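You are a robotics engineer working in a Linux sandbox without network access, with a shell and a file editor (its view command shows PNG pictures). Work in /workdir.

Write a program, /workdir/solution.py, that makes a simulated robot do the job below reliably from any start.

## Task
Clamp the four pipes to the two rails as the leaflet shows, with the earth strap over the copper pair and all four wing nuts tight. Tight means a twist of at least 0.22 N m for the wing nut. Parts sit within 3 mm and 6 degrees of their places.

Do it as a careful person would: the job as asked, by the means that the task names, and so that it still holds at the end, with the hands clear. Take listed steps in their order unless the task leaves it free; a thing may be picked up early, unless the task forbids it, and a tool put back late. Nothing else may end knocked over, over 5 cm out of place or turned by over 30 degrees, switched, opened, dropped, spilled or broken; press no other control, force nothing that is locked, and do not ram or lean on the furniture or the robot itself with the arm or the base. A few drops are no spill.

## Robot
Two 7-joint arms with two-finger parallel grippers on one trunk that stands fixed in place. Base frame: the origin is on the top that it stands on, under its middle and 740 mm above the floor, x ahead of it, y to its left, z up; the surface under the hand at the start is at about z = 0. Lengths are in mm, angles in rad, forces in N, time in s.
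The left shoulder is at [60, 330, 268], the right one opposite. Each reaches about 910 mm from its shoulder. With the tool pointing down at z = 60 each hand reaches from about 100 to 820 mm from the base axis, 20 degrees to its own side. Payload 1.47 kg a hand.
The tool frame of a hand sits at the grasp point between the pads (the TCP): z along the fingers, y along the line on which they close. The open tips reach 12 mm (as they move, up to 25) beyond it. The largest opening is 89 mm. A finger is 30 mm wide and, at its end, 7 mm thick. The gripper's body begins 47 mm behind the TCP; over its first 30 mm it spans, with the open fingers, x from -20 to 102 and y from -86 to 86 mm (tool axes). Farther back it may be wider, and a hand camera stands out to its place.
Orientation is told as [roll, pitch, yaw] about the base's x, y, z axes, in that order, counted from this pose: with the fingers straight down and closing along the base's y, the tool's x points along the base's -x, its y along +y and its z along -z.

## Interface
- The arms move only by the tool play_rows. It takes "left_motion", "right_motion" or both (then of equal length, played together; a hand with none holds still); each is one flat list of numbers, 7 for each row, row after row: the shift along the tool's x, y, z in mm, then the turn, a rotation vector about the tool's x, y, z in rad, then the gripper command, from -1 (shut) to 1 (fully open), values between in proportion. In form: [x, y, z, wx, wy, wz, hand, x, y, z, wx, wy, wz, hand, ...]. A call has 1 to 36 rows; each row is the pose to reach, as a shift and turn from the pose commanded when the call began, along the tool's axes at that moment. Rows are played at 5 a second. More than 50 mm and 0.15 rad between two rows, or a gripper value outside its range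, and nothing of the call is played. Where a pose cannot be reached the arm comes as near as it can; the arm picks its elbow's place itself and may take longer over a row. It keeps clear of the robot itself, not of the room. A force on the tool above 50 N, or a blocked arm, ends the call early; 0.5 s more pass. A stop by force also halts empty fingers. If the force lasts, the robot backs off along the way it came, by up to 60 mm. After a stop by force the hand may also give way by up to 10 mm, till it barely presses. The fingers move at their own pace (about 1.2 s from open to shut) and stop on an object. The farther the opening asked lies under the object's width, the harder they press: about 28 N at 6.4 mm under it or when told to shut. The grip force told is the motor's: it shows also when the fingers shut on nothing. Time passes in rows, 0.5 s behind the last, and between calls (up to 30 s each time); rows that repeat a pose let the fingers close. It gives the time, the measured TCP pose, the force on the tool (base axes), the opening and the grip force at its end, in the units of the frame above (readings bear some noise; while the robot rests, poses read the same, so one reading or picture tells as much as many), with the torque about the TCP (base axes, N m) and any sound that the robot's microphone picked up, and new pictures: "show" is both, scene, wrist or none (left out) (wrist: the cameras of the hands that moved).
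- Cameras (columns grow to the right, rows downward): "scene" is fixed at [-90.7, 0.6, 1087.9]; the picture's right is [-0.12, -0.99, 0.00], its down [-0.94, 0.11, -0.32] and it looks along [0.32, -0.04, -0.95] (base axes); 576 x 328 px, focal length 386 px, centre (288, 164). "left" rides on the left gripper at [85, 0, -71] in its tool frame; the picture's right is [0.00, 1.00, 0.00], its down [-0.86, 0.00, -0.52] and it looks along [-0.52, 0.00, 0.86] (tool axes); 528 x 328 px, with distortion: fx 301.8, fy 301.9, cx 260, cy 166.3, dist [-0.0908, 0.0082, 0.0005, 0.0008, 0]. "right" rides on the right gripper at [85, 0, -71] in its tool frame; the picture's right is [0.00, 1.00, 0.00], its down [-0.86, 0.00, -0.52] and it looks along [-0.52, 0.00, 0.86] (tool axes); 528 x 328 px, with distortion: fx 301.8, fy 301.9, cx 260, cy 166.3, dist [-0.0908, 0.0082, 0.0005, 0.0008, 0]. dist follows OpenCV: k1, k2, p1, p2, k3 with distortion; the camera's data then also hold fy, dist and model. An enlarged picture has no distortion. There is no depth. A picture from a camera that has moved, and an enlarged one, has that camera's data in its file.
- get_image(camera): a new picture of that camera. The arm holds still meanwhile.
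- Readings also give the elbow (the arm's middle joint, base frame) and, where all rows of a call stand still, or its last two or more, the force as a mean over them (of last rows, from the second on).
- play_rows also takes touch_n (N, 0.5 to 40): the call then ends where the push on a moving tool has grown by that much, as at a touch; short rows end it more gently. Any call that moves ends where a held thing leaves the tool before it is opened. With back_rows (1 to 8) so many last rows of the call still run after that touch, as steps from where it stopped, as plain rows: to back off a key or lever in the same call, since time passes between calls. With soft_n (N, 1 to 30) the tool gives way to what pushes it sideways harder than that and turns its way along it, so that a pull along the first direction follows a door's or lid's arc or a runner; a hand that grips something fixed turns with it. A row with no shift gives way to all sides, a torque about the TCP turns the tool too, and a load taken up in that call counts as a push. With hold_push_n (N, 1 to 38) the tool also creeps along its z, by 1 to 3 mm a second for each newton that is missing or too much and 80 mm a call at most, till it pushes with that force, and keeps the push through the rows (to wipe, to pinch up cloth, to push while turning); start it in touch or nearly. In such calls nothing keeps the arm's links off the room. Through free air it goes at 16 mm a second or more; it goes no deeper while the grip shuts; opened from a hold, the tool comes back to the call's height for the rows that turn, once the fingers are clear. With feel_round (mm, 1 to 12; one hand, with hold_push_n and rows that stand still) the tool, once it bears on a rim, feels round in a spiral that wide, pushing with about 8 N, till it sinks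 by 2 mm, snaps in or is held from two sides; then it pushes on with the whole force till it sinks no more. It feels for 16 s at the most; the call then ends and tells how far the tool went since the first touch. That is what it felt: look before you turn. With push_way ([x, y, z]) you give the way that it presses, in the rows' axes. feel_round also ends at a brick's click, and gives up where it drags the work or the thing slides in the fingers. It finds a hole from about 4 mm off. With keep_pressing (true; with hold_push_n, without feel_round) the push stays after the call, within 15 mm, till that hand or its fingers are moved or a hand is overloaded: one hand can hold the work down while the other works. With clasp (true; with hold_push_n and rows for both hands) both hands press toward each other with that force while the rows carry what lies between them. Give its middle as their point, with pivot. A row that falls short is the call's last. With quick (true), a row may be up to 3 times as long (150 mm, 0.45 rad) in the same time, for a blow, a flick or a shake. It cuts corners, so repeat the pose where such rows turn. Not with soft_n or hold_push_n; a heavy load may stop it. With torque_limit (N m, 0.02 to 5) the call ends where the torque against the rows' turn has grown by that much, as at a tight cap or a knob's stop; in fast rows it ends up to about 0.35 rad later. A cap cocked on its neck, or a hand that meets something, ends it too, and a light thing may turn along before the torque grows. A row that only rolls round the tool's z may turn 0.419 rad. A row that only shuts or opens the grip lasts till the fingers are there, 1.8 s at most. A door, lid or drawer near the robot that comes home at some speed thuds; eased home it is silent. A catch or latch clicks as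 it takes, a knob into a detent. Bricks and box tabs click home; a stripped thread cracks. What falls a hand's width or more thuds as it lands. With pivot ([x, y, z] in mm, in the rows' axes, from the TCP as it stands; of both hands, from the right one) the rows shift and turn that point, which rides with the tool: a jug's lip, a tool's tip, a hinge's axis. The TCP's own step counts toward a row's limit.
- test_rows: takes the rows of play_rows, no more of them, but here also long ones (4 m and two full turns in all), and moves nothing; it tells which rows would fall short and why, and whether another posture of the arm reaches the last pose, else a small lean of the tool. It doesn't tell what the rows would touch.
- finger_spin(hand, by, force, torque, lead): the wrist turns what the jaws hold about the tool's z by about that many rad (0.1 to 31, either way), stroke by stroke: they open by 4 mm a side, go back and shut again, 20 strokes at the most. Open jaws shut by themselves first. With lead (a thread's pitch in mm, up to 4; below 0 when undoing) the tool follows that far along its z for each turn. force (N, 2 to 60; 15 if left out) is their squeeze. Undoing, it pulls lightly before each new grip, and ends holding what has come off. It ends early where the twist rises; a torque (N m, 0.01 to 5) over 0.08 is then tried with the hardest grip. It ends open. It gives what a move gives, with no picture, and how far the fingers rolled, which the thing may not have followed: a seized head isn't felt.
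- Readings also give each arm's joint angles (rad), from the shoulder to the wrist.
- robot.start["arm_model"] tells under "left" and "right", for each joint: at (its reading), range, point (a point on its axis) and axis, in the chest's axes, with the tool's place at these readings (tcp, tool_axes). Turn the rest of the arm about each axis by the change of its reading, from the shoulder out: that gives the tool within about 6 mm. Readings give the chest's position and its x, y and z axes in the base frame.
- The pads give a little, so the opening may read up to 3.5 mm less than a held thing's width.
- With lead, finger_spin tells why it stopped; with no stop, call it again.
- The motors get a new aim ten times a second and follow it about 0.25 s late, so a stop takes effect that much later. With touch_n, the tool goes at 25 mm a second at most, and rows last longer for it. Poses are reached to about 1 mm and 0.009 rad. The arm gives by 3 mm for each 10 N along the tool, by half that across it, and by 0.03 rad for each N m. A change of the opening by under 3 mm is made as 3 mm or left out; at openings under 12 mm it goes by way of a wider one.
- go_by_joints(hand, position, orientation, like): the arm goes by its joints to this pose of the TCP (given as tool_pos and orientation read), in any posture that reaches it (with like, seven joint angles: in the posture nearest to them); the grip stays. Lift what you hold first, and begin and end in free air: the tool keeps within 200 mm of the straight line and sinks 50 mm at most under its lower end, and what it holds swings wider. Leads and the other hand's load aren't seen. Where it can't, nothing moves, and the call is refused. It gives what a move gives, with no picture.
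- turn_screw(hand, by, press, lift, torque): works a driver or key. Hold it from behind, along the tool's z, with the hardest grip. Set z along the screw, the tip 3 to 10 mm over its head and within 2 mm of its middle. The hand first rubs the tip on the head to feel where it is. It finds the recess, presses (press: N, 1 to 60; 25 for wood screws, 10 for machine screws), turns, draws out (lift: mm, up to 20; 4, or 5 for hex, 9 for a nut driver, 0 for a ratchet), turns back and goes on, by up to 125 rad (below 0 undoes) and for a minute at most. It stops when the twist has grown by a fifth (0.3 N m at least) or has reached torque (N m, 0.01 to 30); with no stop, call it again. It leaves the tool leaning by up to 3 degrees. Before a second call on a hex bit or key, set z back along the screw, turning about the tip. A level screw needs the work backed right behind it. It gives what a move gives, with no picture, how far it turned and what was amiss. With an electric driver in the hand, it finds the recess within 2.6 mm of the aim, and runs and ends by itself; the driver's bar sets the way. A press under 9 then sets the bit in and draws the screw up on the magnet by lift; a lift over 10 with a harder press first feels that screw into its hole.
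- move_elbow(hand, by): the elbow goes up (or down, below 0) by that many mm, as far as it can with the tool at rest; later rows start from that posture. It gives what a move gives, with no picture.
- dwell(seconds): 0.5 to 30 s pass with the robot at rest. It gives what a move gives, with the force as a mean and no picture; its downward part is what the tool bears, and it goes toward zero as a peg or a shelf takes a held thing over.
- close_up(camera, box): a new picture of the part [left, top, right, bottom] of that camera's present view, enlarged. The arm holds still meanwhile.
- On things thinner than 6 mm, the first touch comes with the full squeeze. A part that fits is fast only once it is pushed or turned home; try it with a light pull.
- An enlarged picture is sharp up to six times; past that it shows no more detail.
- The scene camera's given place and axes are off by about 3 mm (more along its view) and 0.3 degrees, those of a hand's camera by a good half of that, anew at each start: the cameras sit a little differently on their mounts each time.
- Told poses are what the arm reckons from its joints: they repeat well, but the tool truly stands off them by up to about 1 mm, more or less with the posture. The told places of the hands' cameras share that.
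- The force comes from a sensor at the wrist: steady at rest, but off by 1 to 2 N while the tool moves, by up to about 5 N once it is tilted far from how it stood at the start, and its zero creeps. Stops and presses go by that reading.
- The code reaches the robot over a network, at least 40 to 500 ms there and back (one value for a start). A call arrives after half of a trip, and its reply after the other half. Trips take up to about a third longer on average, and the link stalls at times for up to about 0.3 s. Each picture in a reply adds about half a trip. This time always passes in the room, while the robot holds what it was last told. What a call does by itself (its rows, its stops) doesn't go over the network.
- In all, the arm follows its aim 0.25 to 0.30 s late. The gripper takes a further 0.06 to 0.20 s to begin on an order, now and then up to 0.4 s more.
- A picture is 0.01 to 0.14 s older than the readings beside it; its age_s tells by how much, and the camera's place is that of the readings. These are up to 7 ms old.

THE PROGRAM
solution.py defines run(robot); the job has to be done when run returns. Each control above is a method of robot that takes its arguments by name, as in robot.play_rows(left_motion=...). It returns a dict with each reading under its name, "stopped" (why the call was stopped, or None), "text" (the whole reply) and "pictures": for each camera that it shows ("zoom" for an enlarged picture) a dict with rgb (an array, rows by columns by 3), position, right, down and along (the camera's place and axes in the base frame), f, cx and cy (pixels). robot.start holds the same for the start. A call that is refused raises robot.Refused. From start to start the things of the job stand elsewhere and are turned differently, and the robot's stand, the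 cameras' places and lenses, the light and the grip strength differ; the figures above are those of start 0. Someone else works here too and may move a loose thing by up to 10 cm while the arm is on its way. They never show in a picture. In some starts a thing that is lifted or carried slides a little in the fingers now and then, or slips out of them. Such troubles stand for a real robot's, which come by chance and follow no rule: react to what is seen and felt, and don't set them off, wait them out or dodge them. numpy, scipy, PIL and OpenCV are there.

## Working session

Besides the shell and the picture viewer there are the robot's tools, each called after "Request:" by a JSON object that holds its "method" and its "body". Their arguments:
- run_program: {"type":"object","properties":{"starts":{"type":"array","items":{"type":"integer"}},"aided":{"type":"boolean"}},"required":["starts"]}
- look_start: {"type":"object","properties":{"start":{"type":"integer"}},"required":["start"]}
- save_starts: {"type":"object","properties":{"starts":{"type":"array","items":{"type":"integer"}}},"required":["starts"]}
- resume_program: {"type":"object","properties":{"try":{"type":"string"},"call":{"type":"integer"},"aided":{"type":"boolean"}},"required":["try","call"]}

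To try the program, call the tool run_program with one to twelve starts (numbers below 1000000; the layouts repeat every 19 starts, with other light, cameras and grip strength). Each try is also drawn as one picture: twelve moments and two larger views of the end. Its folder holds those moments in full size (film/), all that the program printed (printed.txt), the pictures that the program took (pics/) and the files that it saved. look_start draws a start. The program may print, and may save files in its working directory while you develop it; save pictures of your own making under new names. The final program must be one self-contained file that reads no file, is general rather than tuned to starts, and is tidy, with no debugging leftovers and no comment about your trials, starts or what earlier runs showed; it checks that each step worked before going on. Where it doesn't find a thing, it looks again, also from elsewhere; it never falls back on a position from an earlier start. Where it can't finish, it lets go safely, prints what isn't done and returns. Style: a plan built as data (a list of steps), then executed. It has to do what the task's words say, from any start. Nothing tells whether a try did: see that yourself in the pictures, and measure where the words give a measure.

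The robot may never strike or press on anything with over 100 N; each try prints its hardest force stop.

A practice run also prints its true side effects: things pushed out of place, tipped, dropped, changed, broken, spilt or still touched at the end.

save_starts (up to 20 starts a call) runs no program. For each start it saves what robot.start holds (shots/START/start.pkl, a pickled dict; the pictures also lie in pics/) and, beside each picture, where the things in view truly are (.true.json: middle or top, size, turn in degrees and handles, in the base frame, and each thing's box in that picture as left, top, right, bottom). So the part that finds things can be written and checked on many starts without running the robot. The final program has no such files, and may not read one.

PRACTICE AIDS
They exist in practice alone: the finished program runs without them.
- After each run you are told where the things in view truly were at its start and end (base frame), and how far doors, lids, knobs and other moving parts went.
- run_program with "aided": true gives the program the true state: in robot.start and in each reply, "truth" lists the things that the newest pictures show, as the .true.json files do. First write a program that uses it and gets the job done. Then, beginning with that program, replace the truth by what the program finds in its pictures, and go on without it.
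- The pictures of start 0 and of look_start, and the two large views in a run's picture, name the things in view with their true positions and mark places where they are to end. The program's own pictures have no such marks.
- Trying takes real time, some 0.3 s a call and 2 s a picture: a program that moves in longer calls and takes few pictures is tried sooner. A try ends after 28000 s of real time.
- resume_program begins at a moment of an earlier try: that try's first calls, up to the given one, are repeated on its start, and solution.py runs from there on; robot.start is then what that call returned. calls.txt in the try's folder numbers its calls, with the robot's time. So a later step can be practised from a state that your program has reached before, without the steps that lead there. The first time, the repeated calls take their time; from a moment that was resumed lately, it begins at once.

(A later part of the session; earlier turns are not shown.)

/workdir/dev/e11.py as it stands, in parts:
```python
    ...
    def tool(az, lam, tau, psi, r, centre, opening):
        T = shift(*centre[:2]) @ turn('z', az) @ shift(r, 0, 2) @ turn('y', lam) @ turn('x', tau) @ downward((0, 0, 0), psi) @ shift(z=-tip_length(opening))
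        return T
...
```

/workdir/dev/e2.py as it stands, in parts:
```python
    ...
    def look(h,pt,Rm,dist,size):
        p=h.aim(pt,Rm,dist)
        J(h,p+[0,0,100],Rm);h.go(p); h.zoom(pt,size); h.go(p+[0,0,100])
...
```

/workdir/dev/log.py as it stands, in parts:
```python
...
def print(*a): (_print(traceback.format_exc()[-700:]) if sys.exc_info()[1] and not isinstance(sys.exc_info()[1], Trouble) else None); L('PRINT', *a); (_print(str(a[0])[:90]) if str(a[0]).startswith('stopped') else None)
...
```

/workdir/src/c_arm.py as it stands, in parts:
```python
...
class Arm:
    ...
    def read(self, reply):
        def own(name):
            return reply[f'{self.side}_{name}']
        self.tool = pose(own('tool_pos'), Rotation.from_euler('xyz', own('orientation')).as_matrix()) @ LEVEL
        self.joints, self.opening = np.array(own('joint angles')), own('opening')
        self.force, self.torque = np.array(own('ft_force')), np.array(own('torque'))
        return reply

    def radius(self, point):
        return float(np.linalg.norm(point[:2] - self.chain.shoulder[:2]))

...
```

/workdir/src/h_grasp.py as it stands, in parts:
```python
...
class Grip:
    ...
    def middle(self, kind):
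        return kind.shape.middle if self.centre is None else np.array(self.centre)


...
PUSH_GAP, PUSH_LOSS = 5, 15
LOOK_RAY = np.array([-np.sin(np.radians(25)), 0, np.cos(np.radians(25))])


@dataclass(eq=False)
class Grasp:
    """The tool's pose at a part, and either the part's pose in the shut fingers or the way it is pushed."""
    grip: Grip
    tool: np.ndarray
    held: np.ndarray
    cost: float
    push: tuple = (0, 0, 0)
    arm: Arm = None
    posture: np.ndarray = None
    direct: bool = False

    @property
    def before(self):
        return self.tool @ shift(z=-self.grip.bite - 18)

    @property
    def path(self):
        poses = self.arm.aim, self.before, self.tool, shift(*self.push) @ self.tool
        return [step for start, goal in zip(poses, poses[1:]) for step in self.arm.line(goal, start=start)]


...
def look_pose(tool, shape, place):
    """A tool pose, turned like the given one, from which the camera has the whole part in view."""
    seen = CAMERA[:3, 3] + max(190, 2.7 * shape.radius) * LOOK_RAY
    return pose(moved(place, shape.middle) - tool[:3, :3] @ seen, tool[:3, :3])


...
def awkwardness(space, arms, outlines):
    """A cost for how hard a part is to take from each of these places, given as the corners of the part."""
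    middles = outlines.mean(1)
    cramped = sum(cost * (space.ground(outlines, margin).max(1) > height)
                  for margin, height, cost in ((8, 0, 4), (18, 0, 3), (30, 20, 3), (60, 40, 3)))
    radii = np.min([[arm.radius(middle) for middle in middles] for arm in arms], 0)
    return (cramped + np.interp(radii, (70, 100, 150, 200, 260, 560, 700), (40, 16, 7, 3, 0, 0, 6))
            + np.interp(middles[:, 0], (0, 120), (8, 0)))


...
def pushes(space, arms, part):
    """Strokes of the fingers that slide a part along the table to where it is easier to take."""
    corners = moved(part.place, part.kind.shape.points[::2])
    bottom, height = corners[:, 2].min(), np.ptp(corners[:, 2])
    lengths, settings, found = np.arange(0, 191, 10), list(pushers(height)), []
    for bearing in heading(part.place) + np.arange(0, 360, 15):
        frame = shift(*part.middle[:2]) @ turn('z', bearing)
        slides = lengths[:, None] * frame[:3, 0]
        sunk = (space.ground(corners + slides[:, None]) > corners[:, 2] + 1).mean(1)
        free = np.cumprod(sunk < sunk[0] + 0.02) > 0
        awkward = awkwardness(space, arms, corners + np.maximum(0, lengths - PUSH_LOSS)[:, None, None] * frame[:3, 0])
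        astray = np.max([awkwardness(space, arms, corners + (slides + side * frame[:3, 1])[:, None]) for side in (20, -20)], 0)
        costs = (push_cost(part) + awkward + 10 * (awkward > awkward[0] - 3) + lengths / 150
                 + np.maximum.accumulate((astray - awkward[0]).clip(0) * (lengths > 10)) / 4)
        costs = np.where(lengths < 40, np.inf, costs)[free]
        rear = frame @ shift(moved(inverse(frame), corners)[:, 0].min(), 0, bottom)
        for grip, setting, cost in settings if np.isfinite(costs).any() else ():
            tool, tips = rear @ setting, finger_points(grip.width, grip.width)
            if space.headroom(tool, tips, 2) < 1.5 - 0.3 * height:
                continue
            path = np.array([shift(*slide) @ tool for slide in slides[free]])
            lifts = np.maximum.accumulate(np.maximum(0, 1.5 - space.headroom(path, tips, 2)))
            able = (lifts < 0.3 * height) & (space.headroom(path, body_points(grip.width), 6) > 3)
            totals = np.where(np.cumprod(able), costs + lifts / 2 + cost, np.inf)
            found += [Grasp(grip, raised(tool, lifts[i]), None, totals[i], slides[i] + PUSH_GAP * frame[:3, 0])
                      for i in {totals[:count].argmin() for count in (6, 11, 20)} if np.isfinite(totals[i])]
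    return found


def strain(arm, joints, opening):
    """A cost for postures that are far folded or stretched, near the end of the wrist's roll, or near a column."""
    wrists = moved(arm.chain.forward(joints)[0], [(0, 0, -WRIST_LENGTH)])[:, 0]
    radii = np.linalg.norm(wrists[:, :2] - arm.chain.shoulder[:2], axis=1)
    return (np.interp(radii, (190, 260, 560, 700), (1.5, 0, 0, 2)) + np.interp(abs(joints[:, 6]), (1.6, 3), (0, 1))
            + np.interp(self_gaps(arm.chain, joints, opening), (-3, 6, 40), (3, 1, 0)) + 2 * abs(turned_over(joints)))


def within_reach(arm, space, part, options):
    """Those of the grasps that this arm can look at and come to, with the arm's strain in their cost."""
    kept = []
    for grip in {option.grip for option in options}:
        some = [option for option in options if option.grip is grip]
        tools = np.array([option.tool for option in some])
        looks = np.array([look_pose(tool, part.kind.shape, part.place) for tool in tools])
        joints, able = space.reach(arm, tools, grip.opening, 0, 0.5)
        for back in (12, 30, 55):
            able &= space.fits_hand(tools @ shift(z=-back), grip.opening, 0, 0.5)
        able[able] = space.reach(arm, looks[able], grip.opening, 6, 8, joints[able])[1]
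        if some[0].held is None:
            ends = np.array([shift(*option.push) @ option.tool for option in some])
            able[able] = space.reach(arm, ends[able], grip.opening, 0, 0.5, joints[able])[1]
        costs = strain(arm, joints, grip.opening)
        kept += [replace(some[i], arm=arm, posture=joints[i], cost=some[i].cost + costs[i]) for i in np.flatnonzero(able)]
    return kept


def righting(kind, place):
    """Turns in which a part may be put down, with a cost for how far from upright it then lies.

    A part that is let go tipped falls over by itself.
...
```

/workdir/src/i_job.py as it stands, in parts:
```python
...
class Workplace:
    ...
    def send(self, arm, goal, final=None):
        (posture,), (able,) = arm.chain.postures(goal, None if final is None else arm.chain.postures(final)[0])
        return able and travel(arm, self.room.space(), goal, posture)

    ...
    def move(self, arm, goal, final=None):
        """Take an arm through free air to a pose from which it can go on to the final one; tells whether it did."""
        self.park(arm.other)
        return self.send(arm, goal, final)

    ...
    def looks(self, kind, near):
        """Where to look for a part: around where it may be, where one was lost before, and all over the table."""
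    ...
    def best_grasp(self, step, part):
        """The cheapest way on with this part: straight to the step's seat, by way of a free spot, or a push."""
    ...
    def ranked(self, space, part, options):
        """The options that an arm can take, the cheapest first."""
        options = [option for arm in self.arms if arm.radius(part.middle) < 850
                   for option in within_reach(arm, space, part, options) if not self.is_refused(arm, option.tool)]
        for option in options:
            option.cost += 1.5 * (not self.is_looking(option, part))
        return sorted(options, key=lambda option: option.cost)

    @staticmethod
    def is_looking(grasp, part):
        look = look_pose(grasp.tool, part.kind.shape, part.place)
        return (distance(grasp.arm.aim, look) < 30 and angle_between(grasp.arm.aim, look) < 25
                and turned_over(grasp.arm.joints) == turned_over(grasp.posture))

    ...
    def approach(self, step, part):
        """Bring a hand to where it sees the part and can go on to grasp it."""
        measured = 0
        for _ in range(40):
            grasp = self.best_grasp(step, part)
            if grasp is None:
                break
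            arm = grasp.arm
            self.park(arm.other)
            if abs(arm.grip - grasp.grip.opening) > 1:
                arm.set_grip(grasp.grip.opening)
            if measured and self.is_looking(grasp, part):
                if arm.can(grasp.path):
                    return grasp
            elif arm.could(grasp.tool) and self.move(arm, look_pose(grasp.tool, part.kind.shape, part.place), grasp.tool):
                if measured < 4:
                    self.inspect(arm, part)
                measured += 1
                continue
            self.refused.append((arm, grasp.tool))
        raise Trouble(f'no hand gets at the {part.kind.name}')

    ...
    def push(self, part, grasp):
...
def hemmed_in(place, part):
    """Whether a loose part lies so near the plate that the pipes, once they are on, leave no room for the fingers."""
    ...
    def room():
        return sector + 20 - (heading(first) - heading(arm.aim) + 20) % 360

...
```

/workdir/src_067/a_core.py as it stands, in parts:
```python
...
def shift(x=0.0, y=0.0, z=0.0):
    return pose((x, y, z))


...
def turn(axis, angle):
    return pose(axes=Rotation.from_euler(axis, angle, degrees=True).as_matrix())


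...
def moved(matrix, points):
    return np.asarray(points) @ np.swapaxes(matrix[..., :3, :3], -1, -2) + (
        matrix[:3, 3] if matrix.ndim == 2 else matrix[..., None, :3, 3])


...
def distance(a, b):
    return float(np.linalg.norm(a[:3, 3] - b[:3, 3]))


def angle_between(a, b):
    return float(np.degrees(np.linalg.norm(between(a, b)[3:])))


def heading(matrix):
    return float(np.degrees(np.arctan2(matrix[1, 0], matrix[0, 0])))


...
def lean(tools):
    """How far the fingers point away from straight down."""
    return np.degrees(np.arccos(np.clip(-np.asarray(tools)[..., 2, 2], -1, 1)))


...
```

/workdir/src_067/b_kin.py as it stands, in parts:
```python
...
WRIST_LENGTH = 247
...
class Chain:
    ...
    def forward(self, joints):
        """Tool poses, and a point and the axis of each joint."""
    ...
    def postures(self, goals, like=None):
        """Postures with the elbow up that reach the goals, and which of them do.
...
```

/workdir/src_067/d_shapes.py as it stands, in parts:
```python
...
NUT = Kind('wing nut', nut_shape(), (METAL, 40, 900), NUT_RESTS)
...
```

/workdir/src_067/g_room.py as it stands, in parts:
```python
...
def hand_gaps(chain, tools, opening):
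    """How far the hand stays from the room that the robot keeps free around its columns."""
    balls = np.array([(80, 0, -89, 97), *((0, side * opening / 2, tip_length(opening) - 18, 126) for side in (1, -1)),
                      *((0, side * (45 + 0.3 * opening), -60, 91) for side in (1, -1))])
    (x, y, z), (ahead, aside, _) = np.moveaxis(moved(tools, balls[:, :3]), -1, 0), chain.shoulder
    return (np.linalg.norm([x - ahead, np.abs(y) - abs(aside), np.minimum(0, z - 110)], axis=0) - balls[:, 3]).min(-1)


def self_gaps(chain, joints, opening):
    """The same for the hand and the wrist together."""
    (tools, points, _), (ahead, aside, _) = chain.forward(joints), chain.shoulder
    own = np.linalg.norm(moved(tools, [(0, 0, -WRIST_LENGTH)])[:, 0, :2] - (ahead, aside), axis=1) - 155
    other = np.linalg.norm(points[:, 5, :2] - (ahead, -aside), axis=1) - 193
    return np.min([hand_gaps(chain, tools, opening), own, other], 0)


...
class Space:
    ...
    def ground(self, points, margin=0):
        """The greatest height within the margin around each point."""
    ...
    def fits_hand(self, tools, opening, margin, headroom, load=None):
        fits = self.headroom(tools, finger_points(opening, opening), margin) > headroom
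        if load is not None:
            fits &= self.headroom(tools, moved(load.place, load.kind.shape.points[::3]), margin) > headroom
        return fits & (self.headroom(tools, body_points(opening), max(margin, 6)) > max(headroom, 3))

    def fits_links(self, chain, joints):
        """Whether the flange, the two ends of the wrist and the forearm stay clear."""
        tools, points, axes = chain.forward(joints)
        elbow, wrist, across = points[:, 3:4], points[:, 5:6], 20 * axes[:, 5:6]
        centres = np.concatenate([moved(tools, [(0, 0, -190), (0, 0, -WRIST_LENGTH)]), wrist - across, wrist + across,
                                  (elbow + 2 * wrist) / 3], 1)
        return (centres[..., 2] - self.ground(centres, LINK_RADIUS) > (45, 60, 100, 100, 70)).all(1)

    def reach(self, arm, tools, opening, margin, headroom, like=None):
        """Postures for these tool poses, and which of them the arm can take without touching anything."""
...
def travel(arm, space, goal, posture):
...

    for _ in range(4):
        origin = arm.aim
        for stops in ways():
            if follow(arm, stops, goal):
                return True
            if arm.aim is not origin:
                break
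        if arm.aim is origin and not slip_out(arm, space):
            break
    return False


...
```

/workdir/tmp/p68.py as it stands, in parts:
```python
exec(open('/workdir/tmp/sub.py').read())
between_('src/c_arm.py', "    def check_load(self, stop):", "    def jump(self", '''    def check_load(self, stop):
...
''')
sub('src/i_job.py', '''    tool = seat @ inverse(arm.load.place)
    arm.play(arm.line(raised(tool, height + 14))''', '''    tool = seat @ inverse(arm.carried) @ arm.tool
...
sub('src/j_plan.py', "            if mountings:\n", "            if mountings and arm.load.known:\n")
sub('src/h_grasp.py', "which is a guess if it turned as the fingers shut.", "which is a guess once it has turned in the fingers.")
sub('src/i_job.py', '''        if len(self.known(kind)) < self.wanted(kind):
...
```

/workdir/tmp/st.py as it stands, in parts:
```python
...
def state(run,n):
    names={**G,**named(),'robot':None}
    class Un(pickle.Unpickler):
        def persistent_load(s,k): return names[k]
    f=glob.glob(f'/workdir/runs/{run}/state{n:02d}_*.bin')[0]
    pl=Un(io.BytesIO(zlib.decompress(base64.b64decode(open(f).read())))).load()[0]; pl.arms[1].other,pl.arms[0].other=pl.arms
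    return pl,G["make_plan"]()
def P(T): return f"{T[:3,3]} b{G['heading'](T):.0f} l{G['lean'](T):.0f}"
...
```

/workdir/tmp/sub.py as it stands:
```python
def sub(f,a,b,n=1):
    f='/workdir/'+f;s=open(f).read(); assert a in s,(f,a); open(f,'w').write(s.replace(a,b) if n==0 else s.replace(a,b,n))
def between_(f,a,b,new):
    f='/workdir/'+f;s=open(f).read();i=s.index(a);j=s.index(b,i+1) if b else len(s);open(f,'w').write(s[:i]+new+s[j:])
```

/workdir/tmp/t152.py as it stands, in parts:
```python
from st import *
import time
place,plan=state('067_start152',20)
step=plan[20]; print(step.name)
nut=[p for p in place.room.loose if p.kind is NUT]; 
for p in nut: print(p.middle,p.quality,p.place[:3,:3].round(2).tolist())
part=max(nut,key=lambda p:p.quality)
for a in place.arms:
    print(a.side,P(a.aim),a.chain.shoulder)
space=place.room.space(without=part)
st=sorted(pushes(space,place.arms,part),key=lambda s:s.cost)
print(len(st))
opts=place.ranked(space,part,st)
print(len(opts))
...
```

```bash
cd /workdir/tmp && cat > t152b.py <<'EOF'
from st import *
for run in ('067_start152','064_start133'):
  place,plan=state(run,20)
  part=max([p for p in place.room.loose if p.kind is NUT],key=lambda p:p.quality)
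  print(run,part.middle,heading(part.place), place.arms[1].chain.limits.round(2).tolist())
  space=place.room.space(without=part); arm=place.arms[1]
  st=sorted(pushes(space,place.arms,part),key=lambda s:s.cost)
  n=0
  for o in st:
    b=np.degrees(np.arctan2(o.push[1],o.push[0]))
    if not 20<b<50 or np.linalg.norm(o.push)<150: continue
    t=o.tool[None]; j,r=arm.chain.postures(t); look=look_pose(o.tool,NUT.shape,part.place); jl,rl=arm.chain.postures(look,j)
    g=self_gaps(arm.chain,j,o.grip.opening)
    if g[0]<-12: continue
    print(f'{b:.0f}',o.grip.width,P(o.tool),f'{o.cost:.1f}','reach',r[0],j[0].round(2).tolist(),'gap',g.round(1),'hand',hand_gaps(arm.chain,t,o.grip.opening).round(1),'fits',space.fits_hand(t,o.grip.opening,0,.5)[0],'links',space.fits_links(arm.chain,j)[0],'look',rl[0],self_gaps(arm.chain,jl,o.grip.opening).round(1),space.fits_links(arm.chain,jl)[0],space.fits_hand(look[None],o.grip.opening,6,8)[0])
    n+=1
    if n>9: break
EOF
python3 t152b.py
```

```text
067_start152 [  27.3 -238.     6.8] 117.10379127665442 [[-3.05, 3.05], [-2.02, 2.06], [-3.05, 3.05], [-0.05, 3.16], [-3.05, 3.05], [-1.66, 3.11], [-3.05, 3.05]]
42 0 [   1.9 -257.1   29. ] b132 l15 18.4 reach True [0.43, -0.2, 1.72, 2.85, -2.85, -0.55, 2.69] gap [0.3] hand [0.4] fits True links True look True [-9.2] True True
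42 0 [   0.2 -260.6   29.8] b128 l21 19.2 reach False [0.74, -0.36, 1.82, 2.81, -2.85, -0.58, 3.11] gap [-1.5] hand [-1.6] fits True links True look True [-14.3] True True
42 0 [  -0.8 -254.1   29. ] b132 l15 20.4 reach True [0.38, -0.2, 1.77, 2.83, -2.85, -0.55, 2.69] gap [3.3] hand [3.3] fits True links True look True [-9.2] True True
42 0 [  -2.5 -257.6   29.8] b128 l21 21.2 reach False [0.71, -0.37, 1.84, 2.8, -2.85, -0.58, 3.11] gap [1.4] hand [1.4] fits True links True look True [-14.3] True True
42 0 [  -1.9 -252.9   29.6] b-48 l45 21.4 reach False [2.28, -0.03, 0.0, 2.87, -0.02, 1.08, 3.13] gap [0.9] hand [0.9] fits True links True look False [43.5] False True
27 0 [  -1.5 -249.5   29. ] b117 l15 21.8 reach True [0.15, -0.17, 1.89, 2.82, -2.85, -0.55, 2.85] gap [6.3] hand [6.3] fits True links True look True [-8.1] True True
42 15 [   0.2 -257.4   30.4] b42 l30 21.9 reach True [2.28, -0.4, 0.0, 3.1, -0.01, 0.97, 1.56] gap [-9.8] hand [-9.8] fits True links False look True [9.9] True True
42 15 [   0.2 -257.4   30.4] b-138 l30 21.9 reach True [2.28, -0.4, 0.0, 3.1, -0.01, 0.97, -1.58] gap [-9.8] hand [-9.8] fits True links False look True [12.5] True True
27 0 [  -4.  -252.5   29.8] b113 l21 22.6 reach False [0.45, -0.35, 1.96, 2.76, -2.85, -0.61, -3.05] gap [4.8] hand [4.8] fits True links True look False [-8.] True True
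42 15 [   1.  -254.    33.4] b42 l33 22.7 reach True [2.05, -0.33, 0.0, 3.05, 0.11, 1.0, 1.16] gap [-9.3] hand [-9.3] fits True links False look True [17.2] False True
064_start133 [  30.  -236.5    6.8] 116.41851694537807 [[-3.05, 3.05], [-2.02, 2.06], [-3.05, 3.05], [-0.05, 3.16], [-3.05, 3.05], [-1.66, 3.11], [-3.05, 3.05]]
41 0 [   4.3 -255.2   28.9] b131 l15 18.2 reach True [0.4, -0.2, 1.72, 2.84, -2.85, -0.55, 2.67] gap [0.4] hand [0.5] fits True links True look True [-8.7] True True
41 0 [   2.6 -258.7   29.8] b127 l21 19.0 reach False [0.72, -0.36, 1.81, 2.82, -2.85, -0.58, 3.1] gap [-1.5] hand [-1.5] fits True links True look True [-14.1] True True
41 0 [   3.2 -253.9   30.3] b131 l30 19.7 reach True [2.25, -0.39, 0.0, 3.09, -0.02, 0.96, -0.02] gap [-0.7] hand [-0.7] fits True links False look True [14.4] True True
41 0 [   1.7 -252.2   28.9] b131 l15 20.2 reach True [0.36, -0.2, 1.76, 2.83, -2.85, -0.55, 2.68] gap [3.4] hand [3.4] fits True links True look True [-8.7] True True
41 0 [   1.4 -257.6   31.1] b123 l33 20.5 reach True [2.5, -0.34, 0.0, 3.07, -0.14, 0.99, 0.39] gap [-2.7] hand [-2.7] fits True links False look True [10.3] True True
41 0 [  -0.1 -255.7   29.8] b127 l21 21.0 reach False [0.7, -0.37, 1.83, 2.8, -2.85, -0.58, 3.1] gap [1.4] hand [1.4] fits True links True look True [-14.1] True True
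41 0 [   0.6 -251.    29.6] b-49 l45 21.2 reach False [2.26, -0.03, 0.0, 2.87, -0.02, 1.08, 3.13] gap [1.] hand [1.] fits True links True look False [43.9] False True
41 15 [   2.6 -255.6   30.4] b41 l30 21.7 reach True [2.26, -0.4, 0.0, 3.1, -0.02, 0.97, 1.55] gap [-9.7] hand [-9.7] fits True links False look True [10.3] True True
41 15 [   2.6 -255.6   30.4] b-139 l30 21.7 reach True [2.26, -0.4, 0.0, 3.1, -0.02, 0.97, -1.59] gap [-9.7] hand [-9.7] fits True links False look True [13.] True True
41 0 [  -1.6 -254.    30.5] b-63 l47 22.0 reach True [2.43, -0.0, 0.0, 2.86, -0.09, 1.1, -2.82] gap [-0.4] hand [-0.4] fits True links True look True [41.4] True True
```

```bash
cd /workdir && cat > tmp/cmpg.py <<'EOF'
"""best grasps for all nuts in the saved states"""
from st import *
import sys,glob,os
from multiprocessing import Pool
def one(run):
    out=[]
    for n,idx in ((4,4),(14,14)):
        try: place,plan=state(run,n)
        except Exception as e: continue
        place.detours=Counter(); place.refused=[]
        step=plan[idx]
        for p in sorted(place.room.loose,key=lambda p:p.middle[1]):
            if p.quality>0.6 and (p.kind is NUT if n==14 else hemmed_in(place,p)):
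                g=place.best_grasp(step,p)
                r=min(a.radius(p.middle) for a in place.arms)
                out.append(f"{run[-3:]} L{int(run.split('start')[1])%19} s{n} {p.kind.name} {p.middle[:2].round()} r{r:.0f}: "+('NONE' if g is None else f"{g.arm.side[0]} w{g.grip.width:.0f} b{heading(g.tool):.0f} l{lean(g.tool):.0f} push {np.round(g.push[:2])} c{g.cost:.1f}"))
    return out
runs=[os.path.basename(r) for r in sorted(glob.glob('/workdir/runs/06[467]_start*'))]
with Pool(os.cpu_count()) as p:
    for o in p.imap(one,runs): print('\n'.join(o))
EOF
cd tmp; nproc; time OMP_NUM_THREADS=1 python3 cmpg.py > cg_a.txt; wc -l cg_a.txt
```

```text
2
130 cg_a.txt
real	0m44.511s
user	1m25.454s
sys	0m0.221s
```

```bash
cd /workdir && cat > tmp/p69.py <<'EOF'
exec(open('/workdir/tmp/sub.py').read())
f='src/h_grasp.py'
sub(f,'''    posture: np.ndarray = None
''','''    posture: np.ndarray = None
    look: np.ndarray = None
''')
sub(f,'''        able[able] = space.reach(arm, looks[able], grip.opening, 6, 8, joints[able])[1]
        if some[0].held is None:
            ends = np.array([shift(*option.push) @ option.tool for option in some])
            able[able] = space.reach(arm, ends[able], grip.opening, 0, 0.5, joints[able])[1]
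        costs = strain(arm, joints, grip.opening)
        kept += [replace(some[i], arm=arm, posture=joints[i], cost=some[i].cost + costs[i]) for i in np.flatnonzero(able)]
''','''        if some[0].held is None:
            ends = np.array([shift(*option.push) @ option.tool for option in some])
            able[able] = space.reach(arm, ends[able], grip.opening, 0, 0.5, joints[able])[1]
        costs = strain(arm, joints, grip.opening) + [option.cost for option in some]
        for aside in (0, 35, -35):
            seen = able & space.fits_hand(tools @ shift(0, aside / 2, -55), grip.opening, 0, 0.5)
            seen[seen] = space.reach(arm, looks[seen] @ shift(y=aside), grip.opening, 6, 8, joints[seen])[1]
            kept += [replace(some[i], arm=arm, posture=joints[i], look=looks[i] @ shift(y=aside),
                             cost=costs[i] + 2 * bool(aside)) for i in np.flatnonzero(seen)]
            able &= ~seen
''')
sub(f,'''        for back in (12, 30, 55):''','''        for back in (12, 30):''')
sub(f,'''        astray = np.max([awkwardness(space, arms, corners + (slides + side * frame[:3, 1])[:, None]) for side in (20, -20)], 0)
''','''        drifts = np.minimum(20, 0.4 * lengths)[:, None] * frame[:3, 1]
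        astray = np.max([awkwardness(space, arms, corners + (slides + side * drifts)[:, None]) for side in (1, -1)], 0)
''')
sub(f,"np.maximum.accumulate((astray - awkward[0]).clip(0) * (lengths > 10)) / 4)","np.maximum.accumulate((astray - awkward[0]).clip(0)) / 4)")
sub(f,"np.interp(radii, (70, 100, 150, 200, 260, 560, 700), (40, 16, 7, 3, 0, 0, 6))","np.interp(radii, (70, 88, 100, 150, 200, 260, 560, 700), (80, 26, 16, 7, 3, 0, 0, 6))")
f='src/i_job.py'
sub(f,'''    def is_looking(grasp, part):
        look = look_pose(grasp.tool, part.kind.shape, part.place)
        return (distance(grasp.arm.aim, look) < 30 and angle_between(grasp.arm.aim, look) < 25
''','''    def is_looking(grasp):
        return (distance(grasp.arm.aim, grasp.look) < 30 and angle_between(grasp.arm.aim, grasp.look) < 25
''')
sub(f,"self.is_looking(option, part)","self.is_looking(option)")
sub(f,"self.is_looking(grasp, part)","self.is_looking(grasp)")
sub(f,"self.move(arm, look_pose(grasp.tool, part.kind.shape, part.place), grasp.tool)","self.move(arm, grasp.look, grasp.tool)")
EOF
python3 tmp/p69.py; cd tmp;  time OMP_NUM_THREADS=1 python3 cmpg.py > cg_b.txt; diff cg_a.txt cg_b.txt | grep '^[<>]' | cut -c1-130
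```

```text
< 133 L0 s14 wing nut [  30. -236.] r98: r w32 b158 l45 push [0 0] c27.3
> 133 L0 s14 wing nut [  30. -236.] r98: r w0 b108 l33 push [166.  82.] c26.1
< 134 L1 s4 wing nut [159. 306.] r102: l w21 b-9 l20 push [0 0] c32.0
> 134 L1 s4 wing nut [159. 306.] r102: l w32 b33 l20 push [0 0] c30.8
< 137 L4 s14 wing nut [ 77. 222.] r109: r w32 b-47 l20 push [0 0] c26.2
> 137 L4 s14 wing nut [ 77. 222.] r109: r w32 b-47 l10 push [0 0] c26.1
< 141 L8 s14 wing nut [  92. -441.] r115: r w39 b-123 l45 push [0 0] c18.4
< 141 L8 s14 wing nut [  40. -229.] r103: r w0 b105 l33 push [143.  61.] c28.0
> 141 L8 s14 wing nut [  92. -441.] r115: r w39 b-123 l10 push [0 0] c18.2
> 141 L8 s14 wing nut [  40. -229.] r103: r w0 b105 l33 push [143.  61.] c24.8
< 142 L9 s4 wing nut [127. 245.] r108: r w39 b-74 l20 push [0 0] c21.4
> 142 L9 s4 wing nut [127. 245.] r108: r w39 b-74 l10 push [0 0] c21.4
< 146 L13 s4 wing nut [176. 301.] r119: l w39 b28 l20 push [0 0] c24.4
> 146 L13 s4 wing nut [176. 301.] r119: l w15 b73 l30 push [ -56. -187.] c23.0
< 151 L18 s14 wing nut [  35. -463.] r136: r w15 b-51 l33 push [ 111. -135.] c20.5
< 151 L18 s14 wing nut [ 117. -445.] r128: r w0 b-101 l45 push [182. -35.] c20.9
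> 151 L18 s14 wing nut [  35. -463.] r136: r w0 b-126 l30 push [ 158. -114.] c19.3
> 151 L18 s14 wing nut [ 117. -445.] r128: r w0 b-86 l30 push [194.  14.] c19.8
< 152 L0 s14 wing nut [  27. -238.] r98: r w0 b94 l33 push [191.  41.] c29.6
> 152 L0 s14 wing nut [  27. -238.] r98: r w0 b94 l33 push [191.  41.] c30.1
real	0m50.265s
user	1m37.774s
sys	0m0.226s
```

```bash
cd /workdir/tmp && cat > t152c.py <<'EOF'
from st import *
for run in ('067_start152',):
  place,plan=state(run,20)
  part=max([p for p in place.room.loose if p.kind is NUT],key=lambda p:p.quality)
  space=place.room.space(without=part); arm=place.arms[1]
  st=sorted(pushes(space,place.arms,part),key=lambda s:s.cost)
  n=0
  for o in st:
    b=np.degrees(np.arctan2(o.push[1],o.push[0]))
    if not 20<b<70 : continue
    t=o.tool[None]; j,r=arm.chain.postures(t); look=look_pose(o.tool,NUT.shape,part.place)
    g=self_gaps(arm.chain,j,o.grip.opening)
    if g[0]<-6 or not r[0]: continue
    ls=[]
    for aside in (0,35,-35):
        jl,rl=arm.chain.postures(look@shift(y=aside),j); ls.append(f'{int(rl[0])}/{self_gaps(arm.chain,jl,o.grip.opening)[0]:.0f}/{int(space.fits_links(arm.chain,jl)[0])}')
    es=[]
    for fr in (.3,.6,1):
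        jl,rl=arm.chain.postures(shift(*o.push*fr)@o.tool,j); es.append(f'{int(rl[0])}/{self_gaps(arm.chain,jl,o.grip.opening)[0]:.0f}/{int(space.fits_links(arm.chain,jl)[0])}')
    print(f'{b:.0f} {np.linalg.norm(o.push):.0f}',o.grip.width,P(o.tool),f'{o.cost:.1f}',j[0].round(1).tolist(),'gap',g.round(0),'links',int(space.fits_links(arm.chain,j)[0]),'look',ls,'end',es)
    n+=1
    if n>24: break
EOF
python3 t152c.py; grep -n "WRIST\|MAST\|COLUMN" ../src/d_shapes.py ../src/f_find.py
```

```text
42 195 0 [   1.9 -257.1   29. ] b132 l15 17.3 [0.4, -0.2, 1.7, 2.8, -2.8, -0.5, 2.7] gap [0.] links 1 look ['1/-9/1', '1/6/0', '1/-15/1'] end ['1/15/1', '1/44/1', '1/100/1']
27 195 0 [  -1.5 -249.5   29. ] b117 l15 18.7 [0.1, -0.2, 1.9, 2.8, -2.8, -0.6, 2.8] gap [6.] links 1 look ['1/-8/1', '1/1/0', '1/-7/1'] end ['1/11/1', '1/36/1', '1/86/1']
42 195 0 [  -0.8 -254.1   29. ] b132 l15 19.3 [0.4, -0.2, 1.8, 2.8, -2.8, -0.6, 2.7] gap [3.] links 1 look ['1/-9/1', '1/6/0', '1/-15/1'] end ['1/18/1', '1/47/0', '1/102/1']
27 195 0 [  -2.2 -248.    30.3] b117 l30 20.2 [2.1, -0.4, 0.0, 3.1, 0.1, 1.0, 0.0] gap [5.] links 0 look ['1/16/0', '1/23/0', '1/17/1'] end ['1/10/0', '1/37/1', '1/94/1']
27 195 15 [  -1.4 -253.    30.4] b27 l30 20.2 [2.1, -0.4, 0.0, 3.1, 0.1, 1.0, 1.6] gap [-5.] links 0 look ['1/13/0', '1/-19/1', '1/46/0'] end ['1/-1/0', '1/28/1', '1/86/1']
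27 195 15 [  -1.4 -253.    30.4] b-153 l30 20.2 [2.1, -0.4, 0.0, 3.1, 0.1, 1.0, -1.5] gap [-5.] links 0 look ['1/14/0', '1/46/0', '1/-18/1'] end ['1/-1/0', '1/28/1', '1/73/1']
27 195 0 [  -3.3 -245.9   29. ] b117 l15 20.7 [0.1, -0.2, 1.9, 2.8, -2.8, -0.6, 2.8] gap [9.] links 1 look ['1/-8/1', '1/1/0', '1/-7/1'] end ['1/14/1', '1/40/1', '1/88/1']
27 195 15 [  -4.4 -247.    29.4] b27 l45 21.7 [2.1, -0.0, 0.0, 2.9, 0.1, 1.1, 1.6] gap [-2.] links 1 look ['1/35/0', '1/8/0', '1/65/0'] end ['1/3/0', '1/31/0', '1/88/1']
27 195 15 [  -4.4 -247.    29.4] b-153 l45 21.7 [2.1, -0.0, 0.0, 2.9, 0.1, 1.1, -1.5] gap [-2.] links 1 look ['1/36/0', '1/66/0', '1/9/0'] end ['1/3/0', '1/31/0', '1/88/1']
27 195 0 [  -4.1 -244.4   30.3] b117 l30 22.2 [2.1, -0.3, 0.0, 3.1, 0.1, 0.9, 0.0] gap [8.] links 0 look ['1/16/0', '1/23/0', '1/17/1'] end ['1/13/0', '1/40/1', '1/95/1']
27 195 15 [  -3.2 -249.4   30.4] b27 l30 22.2 [2.1, -0.4, 0.0, 3.1, 0.1, 1.0, 1.6] gap [-2.] links 0 look ['1/13/0', '1/-19/1', '1/46/0'] end ['1/2/0', '1/30/1', '1/88/1']
27 195 15 [  -3.2 -249.4   30.4] b-153 l30 22.2 [2.1, -0.4, 0.0, 3.1, 0.1, 1.0, -1.5] gap [-2.] links 0 look ['1/14/0', '1/46/0', '1/-18/1'] end ['1/2/0', '1/30/1', '1/77/1']
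27 195 15 [  -2.2 -246.    32.5] b-153 l47 22.5 [2.0, -0.0, 0.0, 2.8, 0.1, 1.1, -1.9] gap [-4.] links 0 look ['1/40/0', '1/68/0', '1/14/0'] end ['1/2/0', '1/31/0', '1/89/1']
27 195 15 [  -1.5 -246.3   33.4] b-153 l33 23.0 [1.9, -0.3, 0.0, 3.0, 0.2, 1.0, -1.9] gap [-3.] links 0 look ['1/19/0', '1/50/0', '1/-10/1'] end ['1/2/1', '1/31/1', '1/89/1']
27 195 15 [  -6.3 -243.4   29.4] b27 l45 23.7 [2.1, -0.0, 0.0, 2.8, 0.1, 1.1, 1.6] gap [1.] links 1 look ['1/35/0', '1/8/0', '1/65/0'] end ['1/6/0', '1/33/0', '1/90/1']
27 195 15 [  -6.3 -243.4   29.4] b-153 l45 23.7 [2.1, -0.0, 0.0, 2.8, 0.1, 1.1, -1.5] gap [1.] links 1 look ['1/36/0', '1/66/0', '1/9/0'] end ['1/6/0', '1/33/0', '1/90/1']
27 165 15 [  -2.2 -246.    32.5] b27 l47 24.1 [2.0, -0.0, 0.0, 2.8, 0.1, 1.1, 1.3] gap [-4.] links 0 look ['1/38/0', '1/12/0', '1/66/0'] end ['1/-1/0', '1/20/0', '1/65/1']
42 105 0 [   1.9 -257.1   29. ] b132 l15 24.3 [0.4, -0.2, 1.7, 2.8, -2.8, -0.5, 2.7] gap [0.] links 1 look ['1/-9/1', '1/6/0', '1/-15/1'] end ['1/6/1', '1/16/1', '1/37/1']
27 195 15 [  -4.  -242.5   32.5] b-153 l47 24.5 [2.0, 0.0, 0.0, 2.8, 0.1, 1.1, -1.9] gap [-1.] links 0 look ['1/40/0', '1/68/0', '1/14/0'] end ['1/5/0', '1/33/0', '1/91/1']
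27 165 15 [  -1.5 -246.3   33.4] b27 l33 24.6 [1.9, -0.3, 0.0, 3.0, 0.2, 1.0, 1.2] gap [-3.] links 0 look ['1/16/0', '1/-13/1', '1/48/0'] end ['1/-0/1', '1/21/1', '1/65/1']
27 195 15 [  -0.6 -244.2   33.4] b-153 l52 24.8 [1.8, 0.1, 0.0, 2.8, 0.2, 1.2, -2.2] gap [-4.] links 0 look ['1/46/0', '1/72/0', '1/24/0'] end ['1/3/0', '1/32/1', '1/91/1']
27 195 15 [   1.  -244.3   34.3] b-153 l41 25.3 [1.7, -0.2, 0.0, 3.0, 0.3, 1.0, -2.3] gap [-4.] links 1 look ['1/27/1', '1/55/0', '1/2/1'] end ['1/3/1', '1/33/1', '1/91/1']
27 175 15 [  -4.  -242.5   32.5] b27 l47 25.5 [2.0, 0.0, 0.0, 2.8, 0.1, 1.1, 1.3] gap [-1.] links 0 look ['1/38/0', '1/12/0', '1/66/0'] end ['1/3/0', '1/26/0', '1/75/1']
57 145 0 [  -2.1 -261.8   30.5] b-47 l47 26.1 [2.6, -0.0, 0.0, 2.9, -0.2, 1.1, -2.8] gap [-4.] links 1 look ['1/33/1', '1/30/1', '1/44/1'] end ['1/5/1', '1/27/1', '0/70/0']
42 105 0 [  -0.8 -254.1   29. ] b132 l15 26.3 [0.4, -0.2, 1.8, 2.8, -2.8, -0.6, 2.7] gap [3.] links 1 look ['1/-9/1', '1/6/0', '1/-15/1'] end ['1/8/1', '1/20/1', '1/40/0']
../src/d_shapes.py:221:COLUMN = Shape([lathe([(63, 0), (63, 10)], METAL), lathe([(50, 10), (50, 330)], METAL)], 100)
../src/d_shapes.py:222:MAST = Shape([lathe([(47, 0), (47, 105)], METAL), lathe([(35, 105), (35, 700)], DARK, turn('y', -12))], 100)
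```

```bash
cd /workdir && cat > tmp/p70.py <<'EOF'
exec(open('/workdir/tmp/sub.py').read())
f='src/h_grasp.py'
between_(f,"        for aside in (0, 35, -35):","    return kept",'''        for x, y in LOOK_SHIFTS:
            seen = able & space.fits_hand(tools @ shift(x / 2, y / 2, -55), grip.opening, 0, 0.5)
            seen[seen] = space.reach(arm, looks[seen] @ shift(x, y), grip.opening, 6, 8, joints[seen])[1]
            kept += [replace(some[i], arm=arm, posture=joints[i], look=looks[i] @ shift(x, y),
                             cost=costs[i] + 2 * bool(x or y)) for i in np.flatnonzero(seen)]
            able &= ~seen
''')
sub(f,"LOOK_RAY = np.array([-np.sin(np.radians(25)), 0, np.cos(np.radians(25))])\n","LOOK_RAY = np.array([-np.sin(np.radians(25)), 0, np.cos(np.radians(25))])\nLOOK_SHIFTS = (0, 0), (20, 0), (0, 30), (0, -30), (-30, 0)\n")
EOF
python3 tmp/p70.py; cd tmp;  time OMP_NUM_THREADS=1 python3 cmpg.py > cg_b.txt; diff cg_a.txt cg_b.txt | grep '^[<>]' | cut -c1-130; python3 t152.py | sed -n 14,24p
```

```text
< 133 L0 s14 wing nut [  30. -236.] r98: r w32 b158 l45 push [0 0] c27.3
> 133 L0 s14 wing nut [  30. -236.] r98: r w0 b108 l33 push [166.  82.] c26.1
< 134 L1 s4 wing nut [159. 306.] r102: l w21 b-9 l20 push [0 0] c32.0
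> 134 L1 s4 wing nut [159. 306.] r102: l w32 b33 l20 push [0 0] c30.8
< 137 L4 s14 wing nut [ 77. 222.] r109: r w32 b-47 l20 push [0 0] c26.2
> 137 L4 s14 wing nut [ 77. 222.] r109: r w32 b-47 l10 push [0 0] c26.1
< 141 L8 s14 wing nut [  92. -441.] r115: r w39 b-123 l45 push [0 0] c18.4
< 141 L8 s14 wing nut [  40. -229.] r103: r w0 b105 l33 push [143.  61.] c28.0
> 141 L8 s14 wing nut [  92. -441.] r115: r w39 b-123 l10 push [0 0] c18.2
> 141 L8 s14 wing nut [  40. -229.] r103: r w0 b105 l33 push [143.  61.] c24.8
< 142 L9 s4 wing nut [127. 245.] r108: r w39 b-74 l20 push [0 0] c21.4
> 142 L9 s4 wing nut [127. 245.] r108: r w39 b-74 l10 push [0 0] c21.4
< 146 L13 s4 wing nut [176. 301.] r119: l w39 b28 l20 push [0 0] c24.4
> 146 L13 s4 wing nut [176. 301.] r119: l w15 b73 l30 push [ -56. -187.] c23.0
< 151 L18 s14 wing nut [  35. -463.] r136: r w15 b-51 l33 push [ 111. -135.] c20.5
< 151 L18 s14 wing nut [ 117. -445.] r128: r w0 b-101 l45 push [182. -35.] c20.9
> 151 L18 s14 wing nut [  35. -463.] r136: r w0 b-126 l30 push [ 158. -114.] c19.3
> 151 L18 s14 wing nut [ 117. -445.] r128: r w0 b-86 l30 push [194.  14.] c19.8
< 152 L0 s14 wing nut [  27. -238.] r98: r w0 b94 l33 push [191.  41.] c29.6
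> 152 L0 s14 wing nut [  27. -238.] r98: r w0 b94 l33 push [191.  41.] c30.1
right 0 [  -7.9 -242.4   31.1] b94 l33 [190.7  40.9   0. ] 30.1 [ 2.2 -0.3  0.   3.   0.   1.   0.5] look [  -5.2 -197.4   93.7] b94 l33
right 0 [  -8.7 -238.5   31.1] b94 l33 [190.7  40.9   0. ] 31.9 [ 2.2 -0.2  0.   3.   0.   1.   0.5] look [  -5.2 -197.4   93.7] b94 l33
right 0 [  -7.4 -244.    29.8] b98 l21 [190.7  40.9   0. ] 34.6 [ 0.2 -0.3  2.1  2.7 -2.8 -0.6 -2.9] look [  -2.2 -222.2  102.4] b98 l21
left 15 [  -0.4 -237.4   34.3] b-168 l41 [180.9  38.8   0. ] 36.2 [ 1.4  0.6  0.   2.2 -1.  -0.5 -0.3] look [  63.6 -178.5   80.3] b-168 l41
right 0 [  -8.2 -240.1   29.8] b98 l21 [190.7  40.9   0. ] 36.4 [ 0.1 -0.3  2.1  2.7 -2.8 -0.6 -2.9] look [  -2.2 -222.2  102.4] b98 l21
right 15 [  -0.4 -237.4   34.3] b-168 l41 [180.9  38.8   0. ] 37.2 [ 1.6 -0.2  0.   3.   0.4  1.  -2.2] look [  63.6 -178.5   80.3] b-168 l41
right 15 [  -0.4 -237.4   34.3] b12 l41 [141.8  30.4   0. ] 39.4 [ 1.6 -0.2  0.   3.   0.4  1.   0.9] look [  55.6 -180.2   85. ] b12 l41
right 15 [  -3.8 -230.1   32.5] b-3 l47 [194.8  -9.9   0. ] 43.6 [ 1.6 -0.   0.   2.9  0.3  1.1  1.3] look [  44.9 -167.3   77.1] b-3 l47
right 15 [  -3.8 -230.1   32.5] b177 l47 [194.8  -9.9   0. ] 43.8 [ 1.6 -0.   0.   2.9  0.3  1.1 -1.8] look [  54.  -167.7   74.7] b177 l47
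right 15 [  -3.6 -226.1   32.5] b-3 l47 [194.8  -9.9   0. ] 45.5 [ 1.6 -0.   0.   2.9  0.3  1.1  1.3] look [  44.9 -167.3   77.1] b-3 l47
right 15 [  -3.6 -226.1   32.5] b177 l47 [194.8  -9.9   0. ] 45.7 [ 1.6 -0.   0.   2.9  0.3  1.1 -1.8] look [  54.  -167.7   74.7] b177 l47
real	0m51.477s
user	1m39.996s
sys	0m0.291s
```

```bash
cd /workdir/tmp && cat > t152d.py <<'EOF'
from st import *
place,plan=state('067_start152',20)
part=max([p for p in place.room.loose if p.kind is NUT],key=lambda p:p.quality)
space=place.room.space(without=part); arm=place.arms[1]
st=sorted(pushes(space,place.arms,part),key=lambda s:s.cost)
for o in st:
    if (round(heading(o.tool)),round(lean(o.tool))) in ((117,15),(132,15)) and o.cost<19:
        t=o.tool[None]; j,r=arm.chain.postures(t); look=look_pose(o.tool,NUT.shape,part.place)
        print(P(o.tool),P(look), moved(o.tool,[0,0,-247]))
        for x,y,z in [(0,0,0),(20,0,0),(-20,0,0),(0,15,0),(0,25,0),(15,15,0),(20,20,0),(0,0,30),(0,15,20),(0,0,-60)]:
            l=look@shift(x,y,z); jl,rl=arm.chain.postures(l,j)
            w=moved(l,[0,0,-247])
            print((x,y,z),rl[0],'hand',hand_gaps(arm.chain,l,0).round(0),'wrist',round(arm.radius(w)-155),w,arm.chain.forward(jl)[1][0,5],space.fits_links(arm.chain,jl)[0],space.fits_hand(l[None],0,6,8)[0],jl[0].round(2).tolist())
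EOF
python3 t152d.py
```

```text
[   1.9 -257.1   29. ] b132 l15 [  12.8 -222.   105.7] b132 l15 [ -41.  -209.6  267.5]
(0, 0, 0) True hand -9.0 wrist 25 [ -30.  -174.6  344.3] [ -31.  -100.1  329.1] True True [0.9, -0.42, 1.0, 2.75, -2.85, -0.89, 2.44]
(20, 0, 0) True hand 10.0 wrist 44 [ -43.  -160.2  339.1] [-48.1 -86.1 323.2] False True [0.78, -0.36, 1.16, 2.69, -2.85, -0.87, 2.49]
(-20, 0, 0) True hand -28.0 wrist 6 [ -17.1 -188.9  349.5] [ -12.8 -114.4  335.2] True True [0.97, -0.49, 0.87, 2.81, -2.85, -0.92, 2.37]
(0, 15, 0) True hand -4.0 wrist 28 [ -18.9 -164.5  344.3] [-13.5 -90.  330.2] True True [0.78, -0.43, 1.04, 2.74, -2.85, -0.88, 2.35]
(0, 25, 0) True hand 1.0 wrist 31 [ -11.5 -157.8  344.3] [ -2.2 -83.6 331. ] False True [0.7, -0.43, 1.07, 2.73, -2.85, -0.88, 2.3]
(15, 15, 0) True hand 10.0 wrist 42 [ -28.6 -153.7  340.4] [-26.8 -79.3 325.7] False True [0.7, -0.39, 1.16, 2.69, -2.85, -0.87, 2.4]
(20, 20, 0) True hand 16.0 wrist 48 [ -28.2 -146.8  339.1] [-25.6 -72.3 324.5] False True [0.63, -0.38, 1.21, 2.67, -2.85, -0.86, 2.39]
(0, 0, 30) True hand -10.0 wrist 17 [ -24.8 -180.3  315.3] [ -27.4 -106.   299.8] True True [0.78, -0.34, 1.14, 2.79, -2.85, -0.76, 2.46]
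(0, 15, 20) True hand -5.0 wrist 23 [ -15.4 -168.3  325. ] [-11.1 -93.9 310.7] True True [0.71, -0.38, 1.13, 2.77, -2.85, -0.8, 2.37]
(0, 0, -60) True hand 5.0 wrist 40 [ -40.4 -163.   402.3] [-37.2 -88.5 387.8] True True [0.95, -0.54, 0.88, 2.64, -2.85, -1.12, 2.38]
[  -1.5 -249.5   29. ] b117 l15 [  17.5 -218.8  105.7] b117 l15 [ -30.6 -192.6  267.5]
(0, 0, 0) True hand -8.0 wrist 28 [ -11.6 -161.9  344.3] [ -5.6 -88.1 327.2] True True [0.81, -0.37, 0.98, 2.74, -2.85, -0.89, 2.6]
(20, 0, 0) True hand 12.0 wrist 47 [ -20.5 -144.7  339.1] [-17.2 -70.8 321.7] False True [0.65, -0.32, 1.17, 2.68, -2.85, -0.87, 2.64]
(-20, 0, 0) True hand -28.0 wrist 8 [  -2.8 -179.1  349.5] [   6.7 -105.6  332.9] True True [0.92, -0.44, 0.84, 2.8, -2.85, -0.92, 2.56]
(0, 15, 0) True hand -6.0 wrist 29 [   1.7 -155.   344.3] [ 14.6 -81.9 328.2] False True [0.69, -0.39, 1.02, 2.74, -2.85, -0.89, 2.51]
(0, 25, 0) True hand -3.0 wrist 31 [  10.6 -150.5  344.3] [ 27.8 -78.1 328.9] False True [0.61, -0.4, 1.04, 2.73, -2.85, -0.89, 2.45]
(15, 15, 0) True hand 9.0 wrist 44 [  -4.9 -142.1  340.4] [  5.3 -68.7 323.9] False True [0.58, -0.35, 1.15, 2.69, -2.85, -0.88, 2.55]
(20, 20, 0) True hand 15.0 wrist 49 [  -2.6 -135.6  339.1] [  8.7 -62.3 322.8] False True [0.5, -0.34, 1.21, 2.67, -2.85, -0.87, 2.53]
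(0, 0, 30) True hand -9.0 wrist 20 [  -8.1 -168.8  315.3] [ -3.7 -95.  298. ] True True [0.68, -0.3, 1.14, 2.78, -2.85, -0.77, 2.62]
(0, 15, 20) True hand -7.0 wrist 24 [   4.1 -159.6  325. ] [ 15.8 -86.4 308.7] False True [0.61, -0.34, 1.11, 2.76, -2.85, -0.81, 2.53]
(0, 0, -60) True hand 7.0 wrist 43 [ -18.7 -148.   402.3] [ -8.6 -74.6 385.7] False True [0.86, -0.5, 0.86, 2.63, -2.85, -1.12, 2.55]
```

```bash
cd /workdir/tmp && cat > t152e.py <<'EOF'
from st import *
import st
place,plan=state('067_start152',20)
part=max([p for p in place.room.loose if p.kind is NUT],key=lambda p:p.quality)
arm=place.arms[1]; o=place.arms[0]; o.aim=o.tool=o.parking; o.joints=o.chain.postures(o.aim)[0][0]
def links(j):
    tools, points, axes = arm.chain.forward(j)
    elbow, wrist, across = points[:, 3:4], points[:, 5:6], 20 * axes[:, 5:6]
    c=np.concatenate([moved(tools, [(0, 0, -190), (0, 0, -WRIST_LENGTH)]), wrist - across, wrist + across,(elbow + 2 * wrist) / 3], 1)[0]
    ax=turn('y',-12)[:3,2]
    d=np.linalg.norm(c-np.outer(c@ax,ax),axis=1)-35
    return d.round(0), (c[:,2]-space.ground(c,52)>(45,60,100,100,70)).astype(int)
for dx,dy in ((0,0),(1.6,0.9),(2.7,1.5)):
  p=replace(part,place=shift(dx,dy)@part.place)
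  space=place.room.space(without=part)
  sts=sorted(pushes(space,place.arms,p),key=lambda s:s.cost)
  for o in sts:
    if round(heading(o.tool)) in (107,108,109,117,94,93) and 29<lean(o.tool)<35 and o.grip.width==0 and np.linalg.norm(o.push)>150:
        t=o.tool[None]; j,r=arm.chain.postures(t); look=look_pose(o.tool,NUT.shape,p.place); jl,_=arm.chain.postures(look,j)
        print(P(o.tool),f'{o.cost:.1f}',r[0],self_gaps(arm.chain,j,0).round(0),links(j),'look',self_gaps(arm.chain,jl,0).round(0),links(jl))
  print()
# ways to the look pose
G=st.G
calls=[]
def fake_follow(arm,stops,goal): calls.append(len(stops)); return False
G['follow']=fake_follow; G['slip_out']=lambda a,s:False
opts=place.ranked(space,part,sorted(pushes(space,place.arms,part),key=lambda s:s.cost))
arm.opening=0
g=opts[0]; print(P(g.look), place.send(arm,g.look,g.tool),calls)
EOF
python3 t152e.py
```

```text
[  -2.2 -248.    30.3] b117 l30 20.2 True [5.] (array([128., 103., 157., 171., 236.]), array([1, 1, 1, 1, 0])) look [16.] (array([ 78.,  53., 119., 124., 220.]), array([1, 0, 1, 1, 1]))
[  -4.1 -244.4   30.3] b117 l30 22.2 True [8.] (array([125., 100., 153., 167., 231.]), array([1, 1, 1, 1, 0])) look [16.] (array([ 78.,  53., 119., 124., 220.]), array([1, 0, 1, 1, 1]))
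[  -7.9 -242.4   31.1] b94 l33 27.4 True [10.] (array([126., 103., 139., 161., 214.]), array([1, 1, 1, 1, 1])) look [20.] (array([ 79.,  56., 102., 118., 201.]), array([1, 1, 1, 1, 1]))
[  -8.7 -238.5   31.1] b94 l33 29.4 True [13.] (array([122., 100., 136., 158., 210.]), array([1, 1, 1, 1, 1])) look [20.] (array([ 79.,  56., 102., 118., 201.]), array([1, 1, 1, 1, 1]))

[  -0.6 -247.1   30.3] b117 l30 20.0 True [5.] (array([128., 102., 157., 170., 236.]), array([1, 1, 1, 1, 0])) look [16.] (array([ 78.,  52., 119., 123., 220.]), array([1, 0, 1, 1, 1]))
[  -2.5 -243.5   30.3] b117 l30 22.0 True [8.] (array([124.,  99., 153., 166., 231.]), array([1, 1, 1, 1, 0])) look [16.] (array([ 78.,  52., 119., 123., 220.]), array([1, 0, 1, 1, 1]))
[  -6.3 -241.5   31.1] b94 l33 25.7 True [10.] (array([125., 102., 139., 161., 213.]), array([1, 1, 1, 1, 1])) look [20.] (array([ 78.,  55., 101., 118., 201.]), array([1, 1, 1, 1, 1]))
[  -7.1 -237.6   31.1] b94 l33 27.7 True [13.] (array([121.,  98., 135., 157., 210.]), array([1, 1, 1, 1, 1])) look [20.] (array([ 78.,  55., 101., 118., 201.]), array([1, 1, 1, 1, 1]))

[   0.5 -246.5   30.3] b117 l30 20.3 True [5.] (array([127., 102., 157., 169., 236.]), array([1, 1, 1, 1, 0])) look [16.] (array([ 77.,  52., 119., 123., 220.]), array([1, 0, 1, 1, 1]))
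[  -1.4 -242.9   30.3] b117 l30 22.3 True [8.] (array([123.,  98., 153., 166., 231.]), array([1, 1, 1, 1, 0])) look [16.] (array([ 77.,  52., 119., 123., 220.]), array([1, 0, 1, 1, 1]))
[  -5.2 -240.9   31.1] b94 l33 24.9 True [10.] (array([124., 101., 139., 160., 213.]), array([1, 1, 1, 1, 1])) look [20.] (array([ 77.,  54., 101., 117., 201.]), array([1, 0, 1, 1, 1]))
[  -6.  -237.    31.1] b94 l33 26.9 True [13.] (array([120.,  98., 135., 156., 210.]), array([1, 1, 1, 1, 1])) look [20.] (array([ 77.,  54., 101., 117., 201.]), array([1, 0, 1, 1, 1]))

[  -5.2 -197.4   93.7] b94 l33 False []
```

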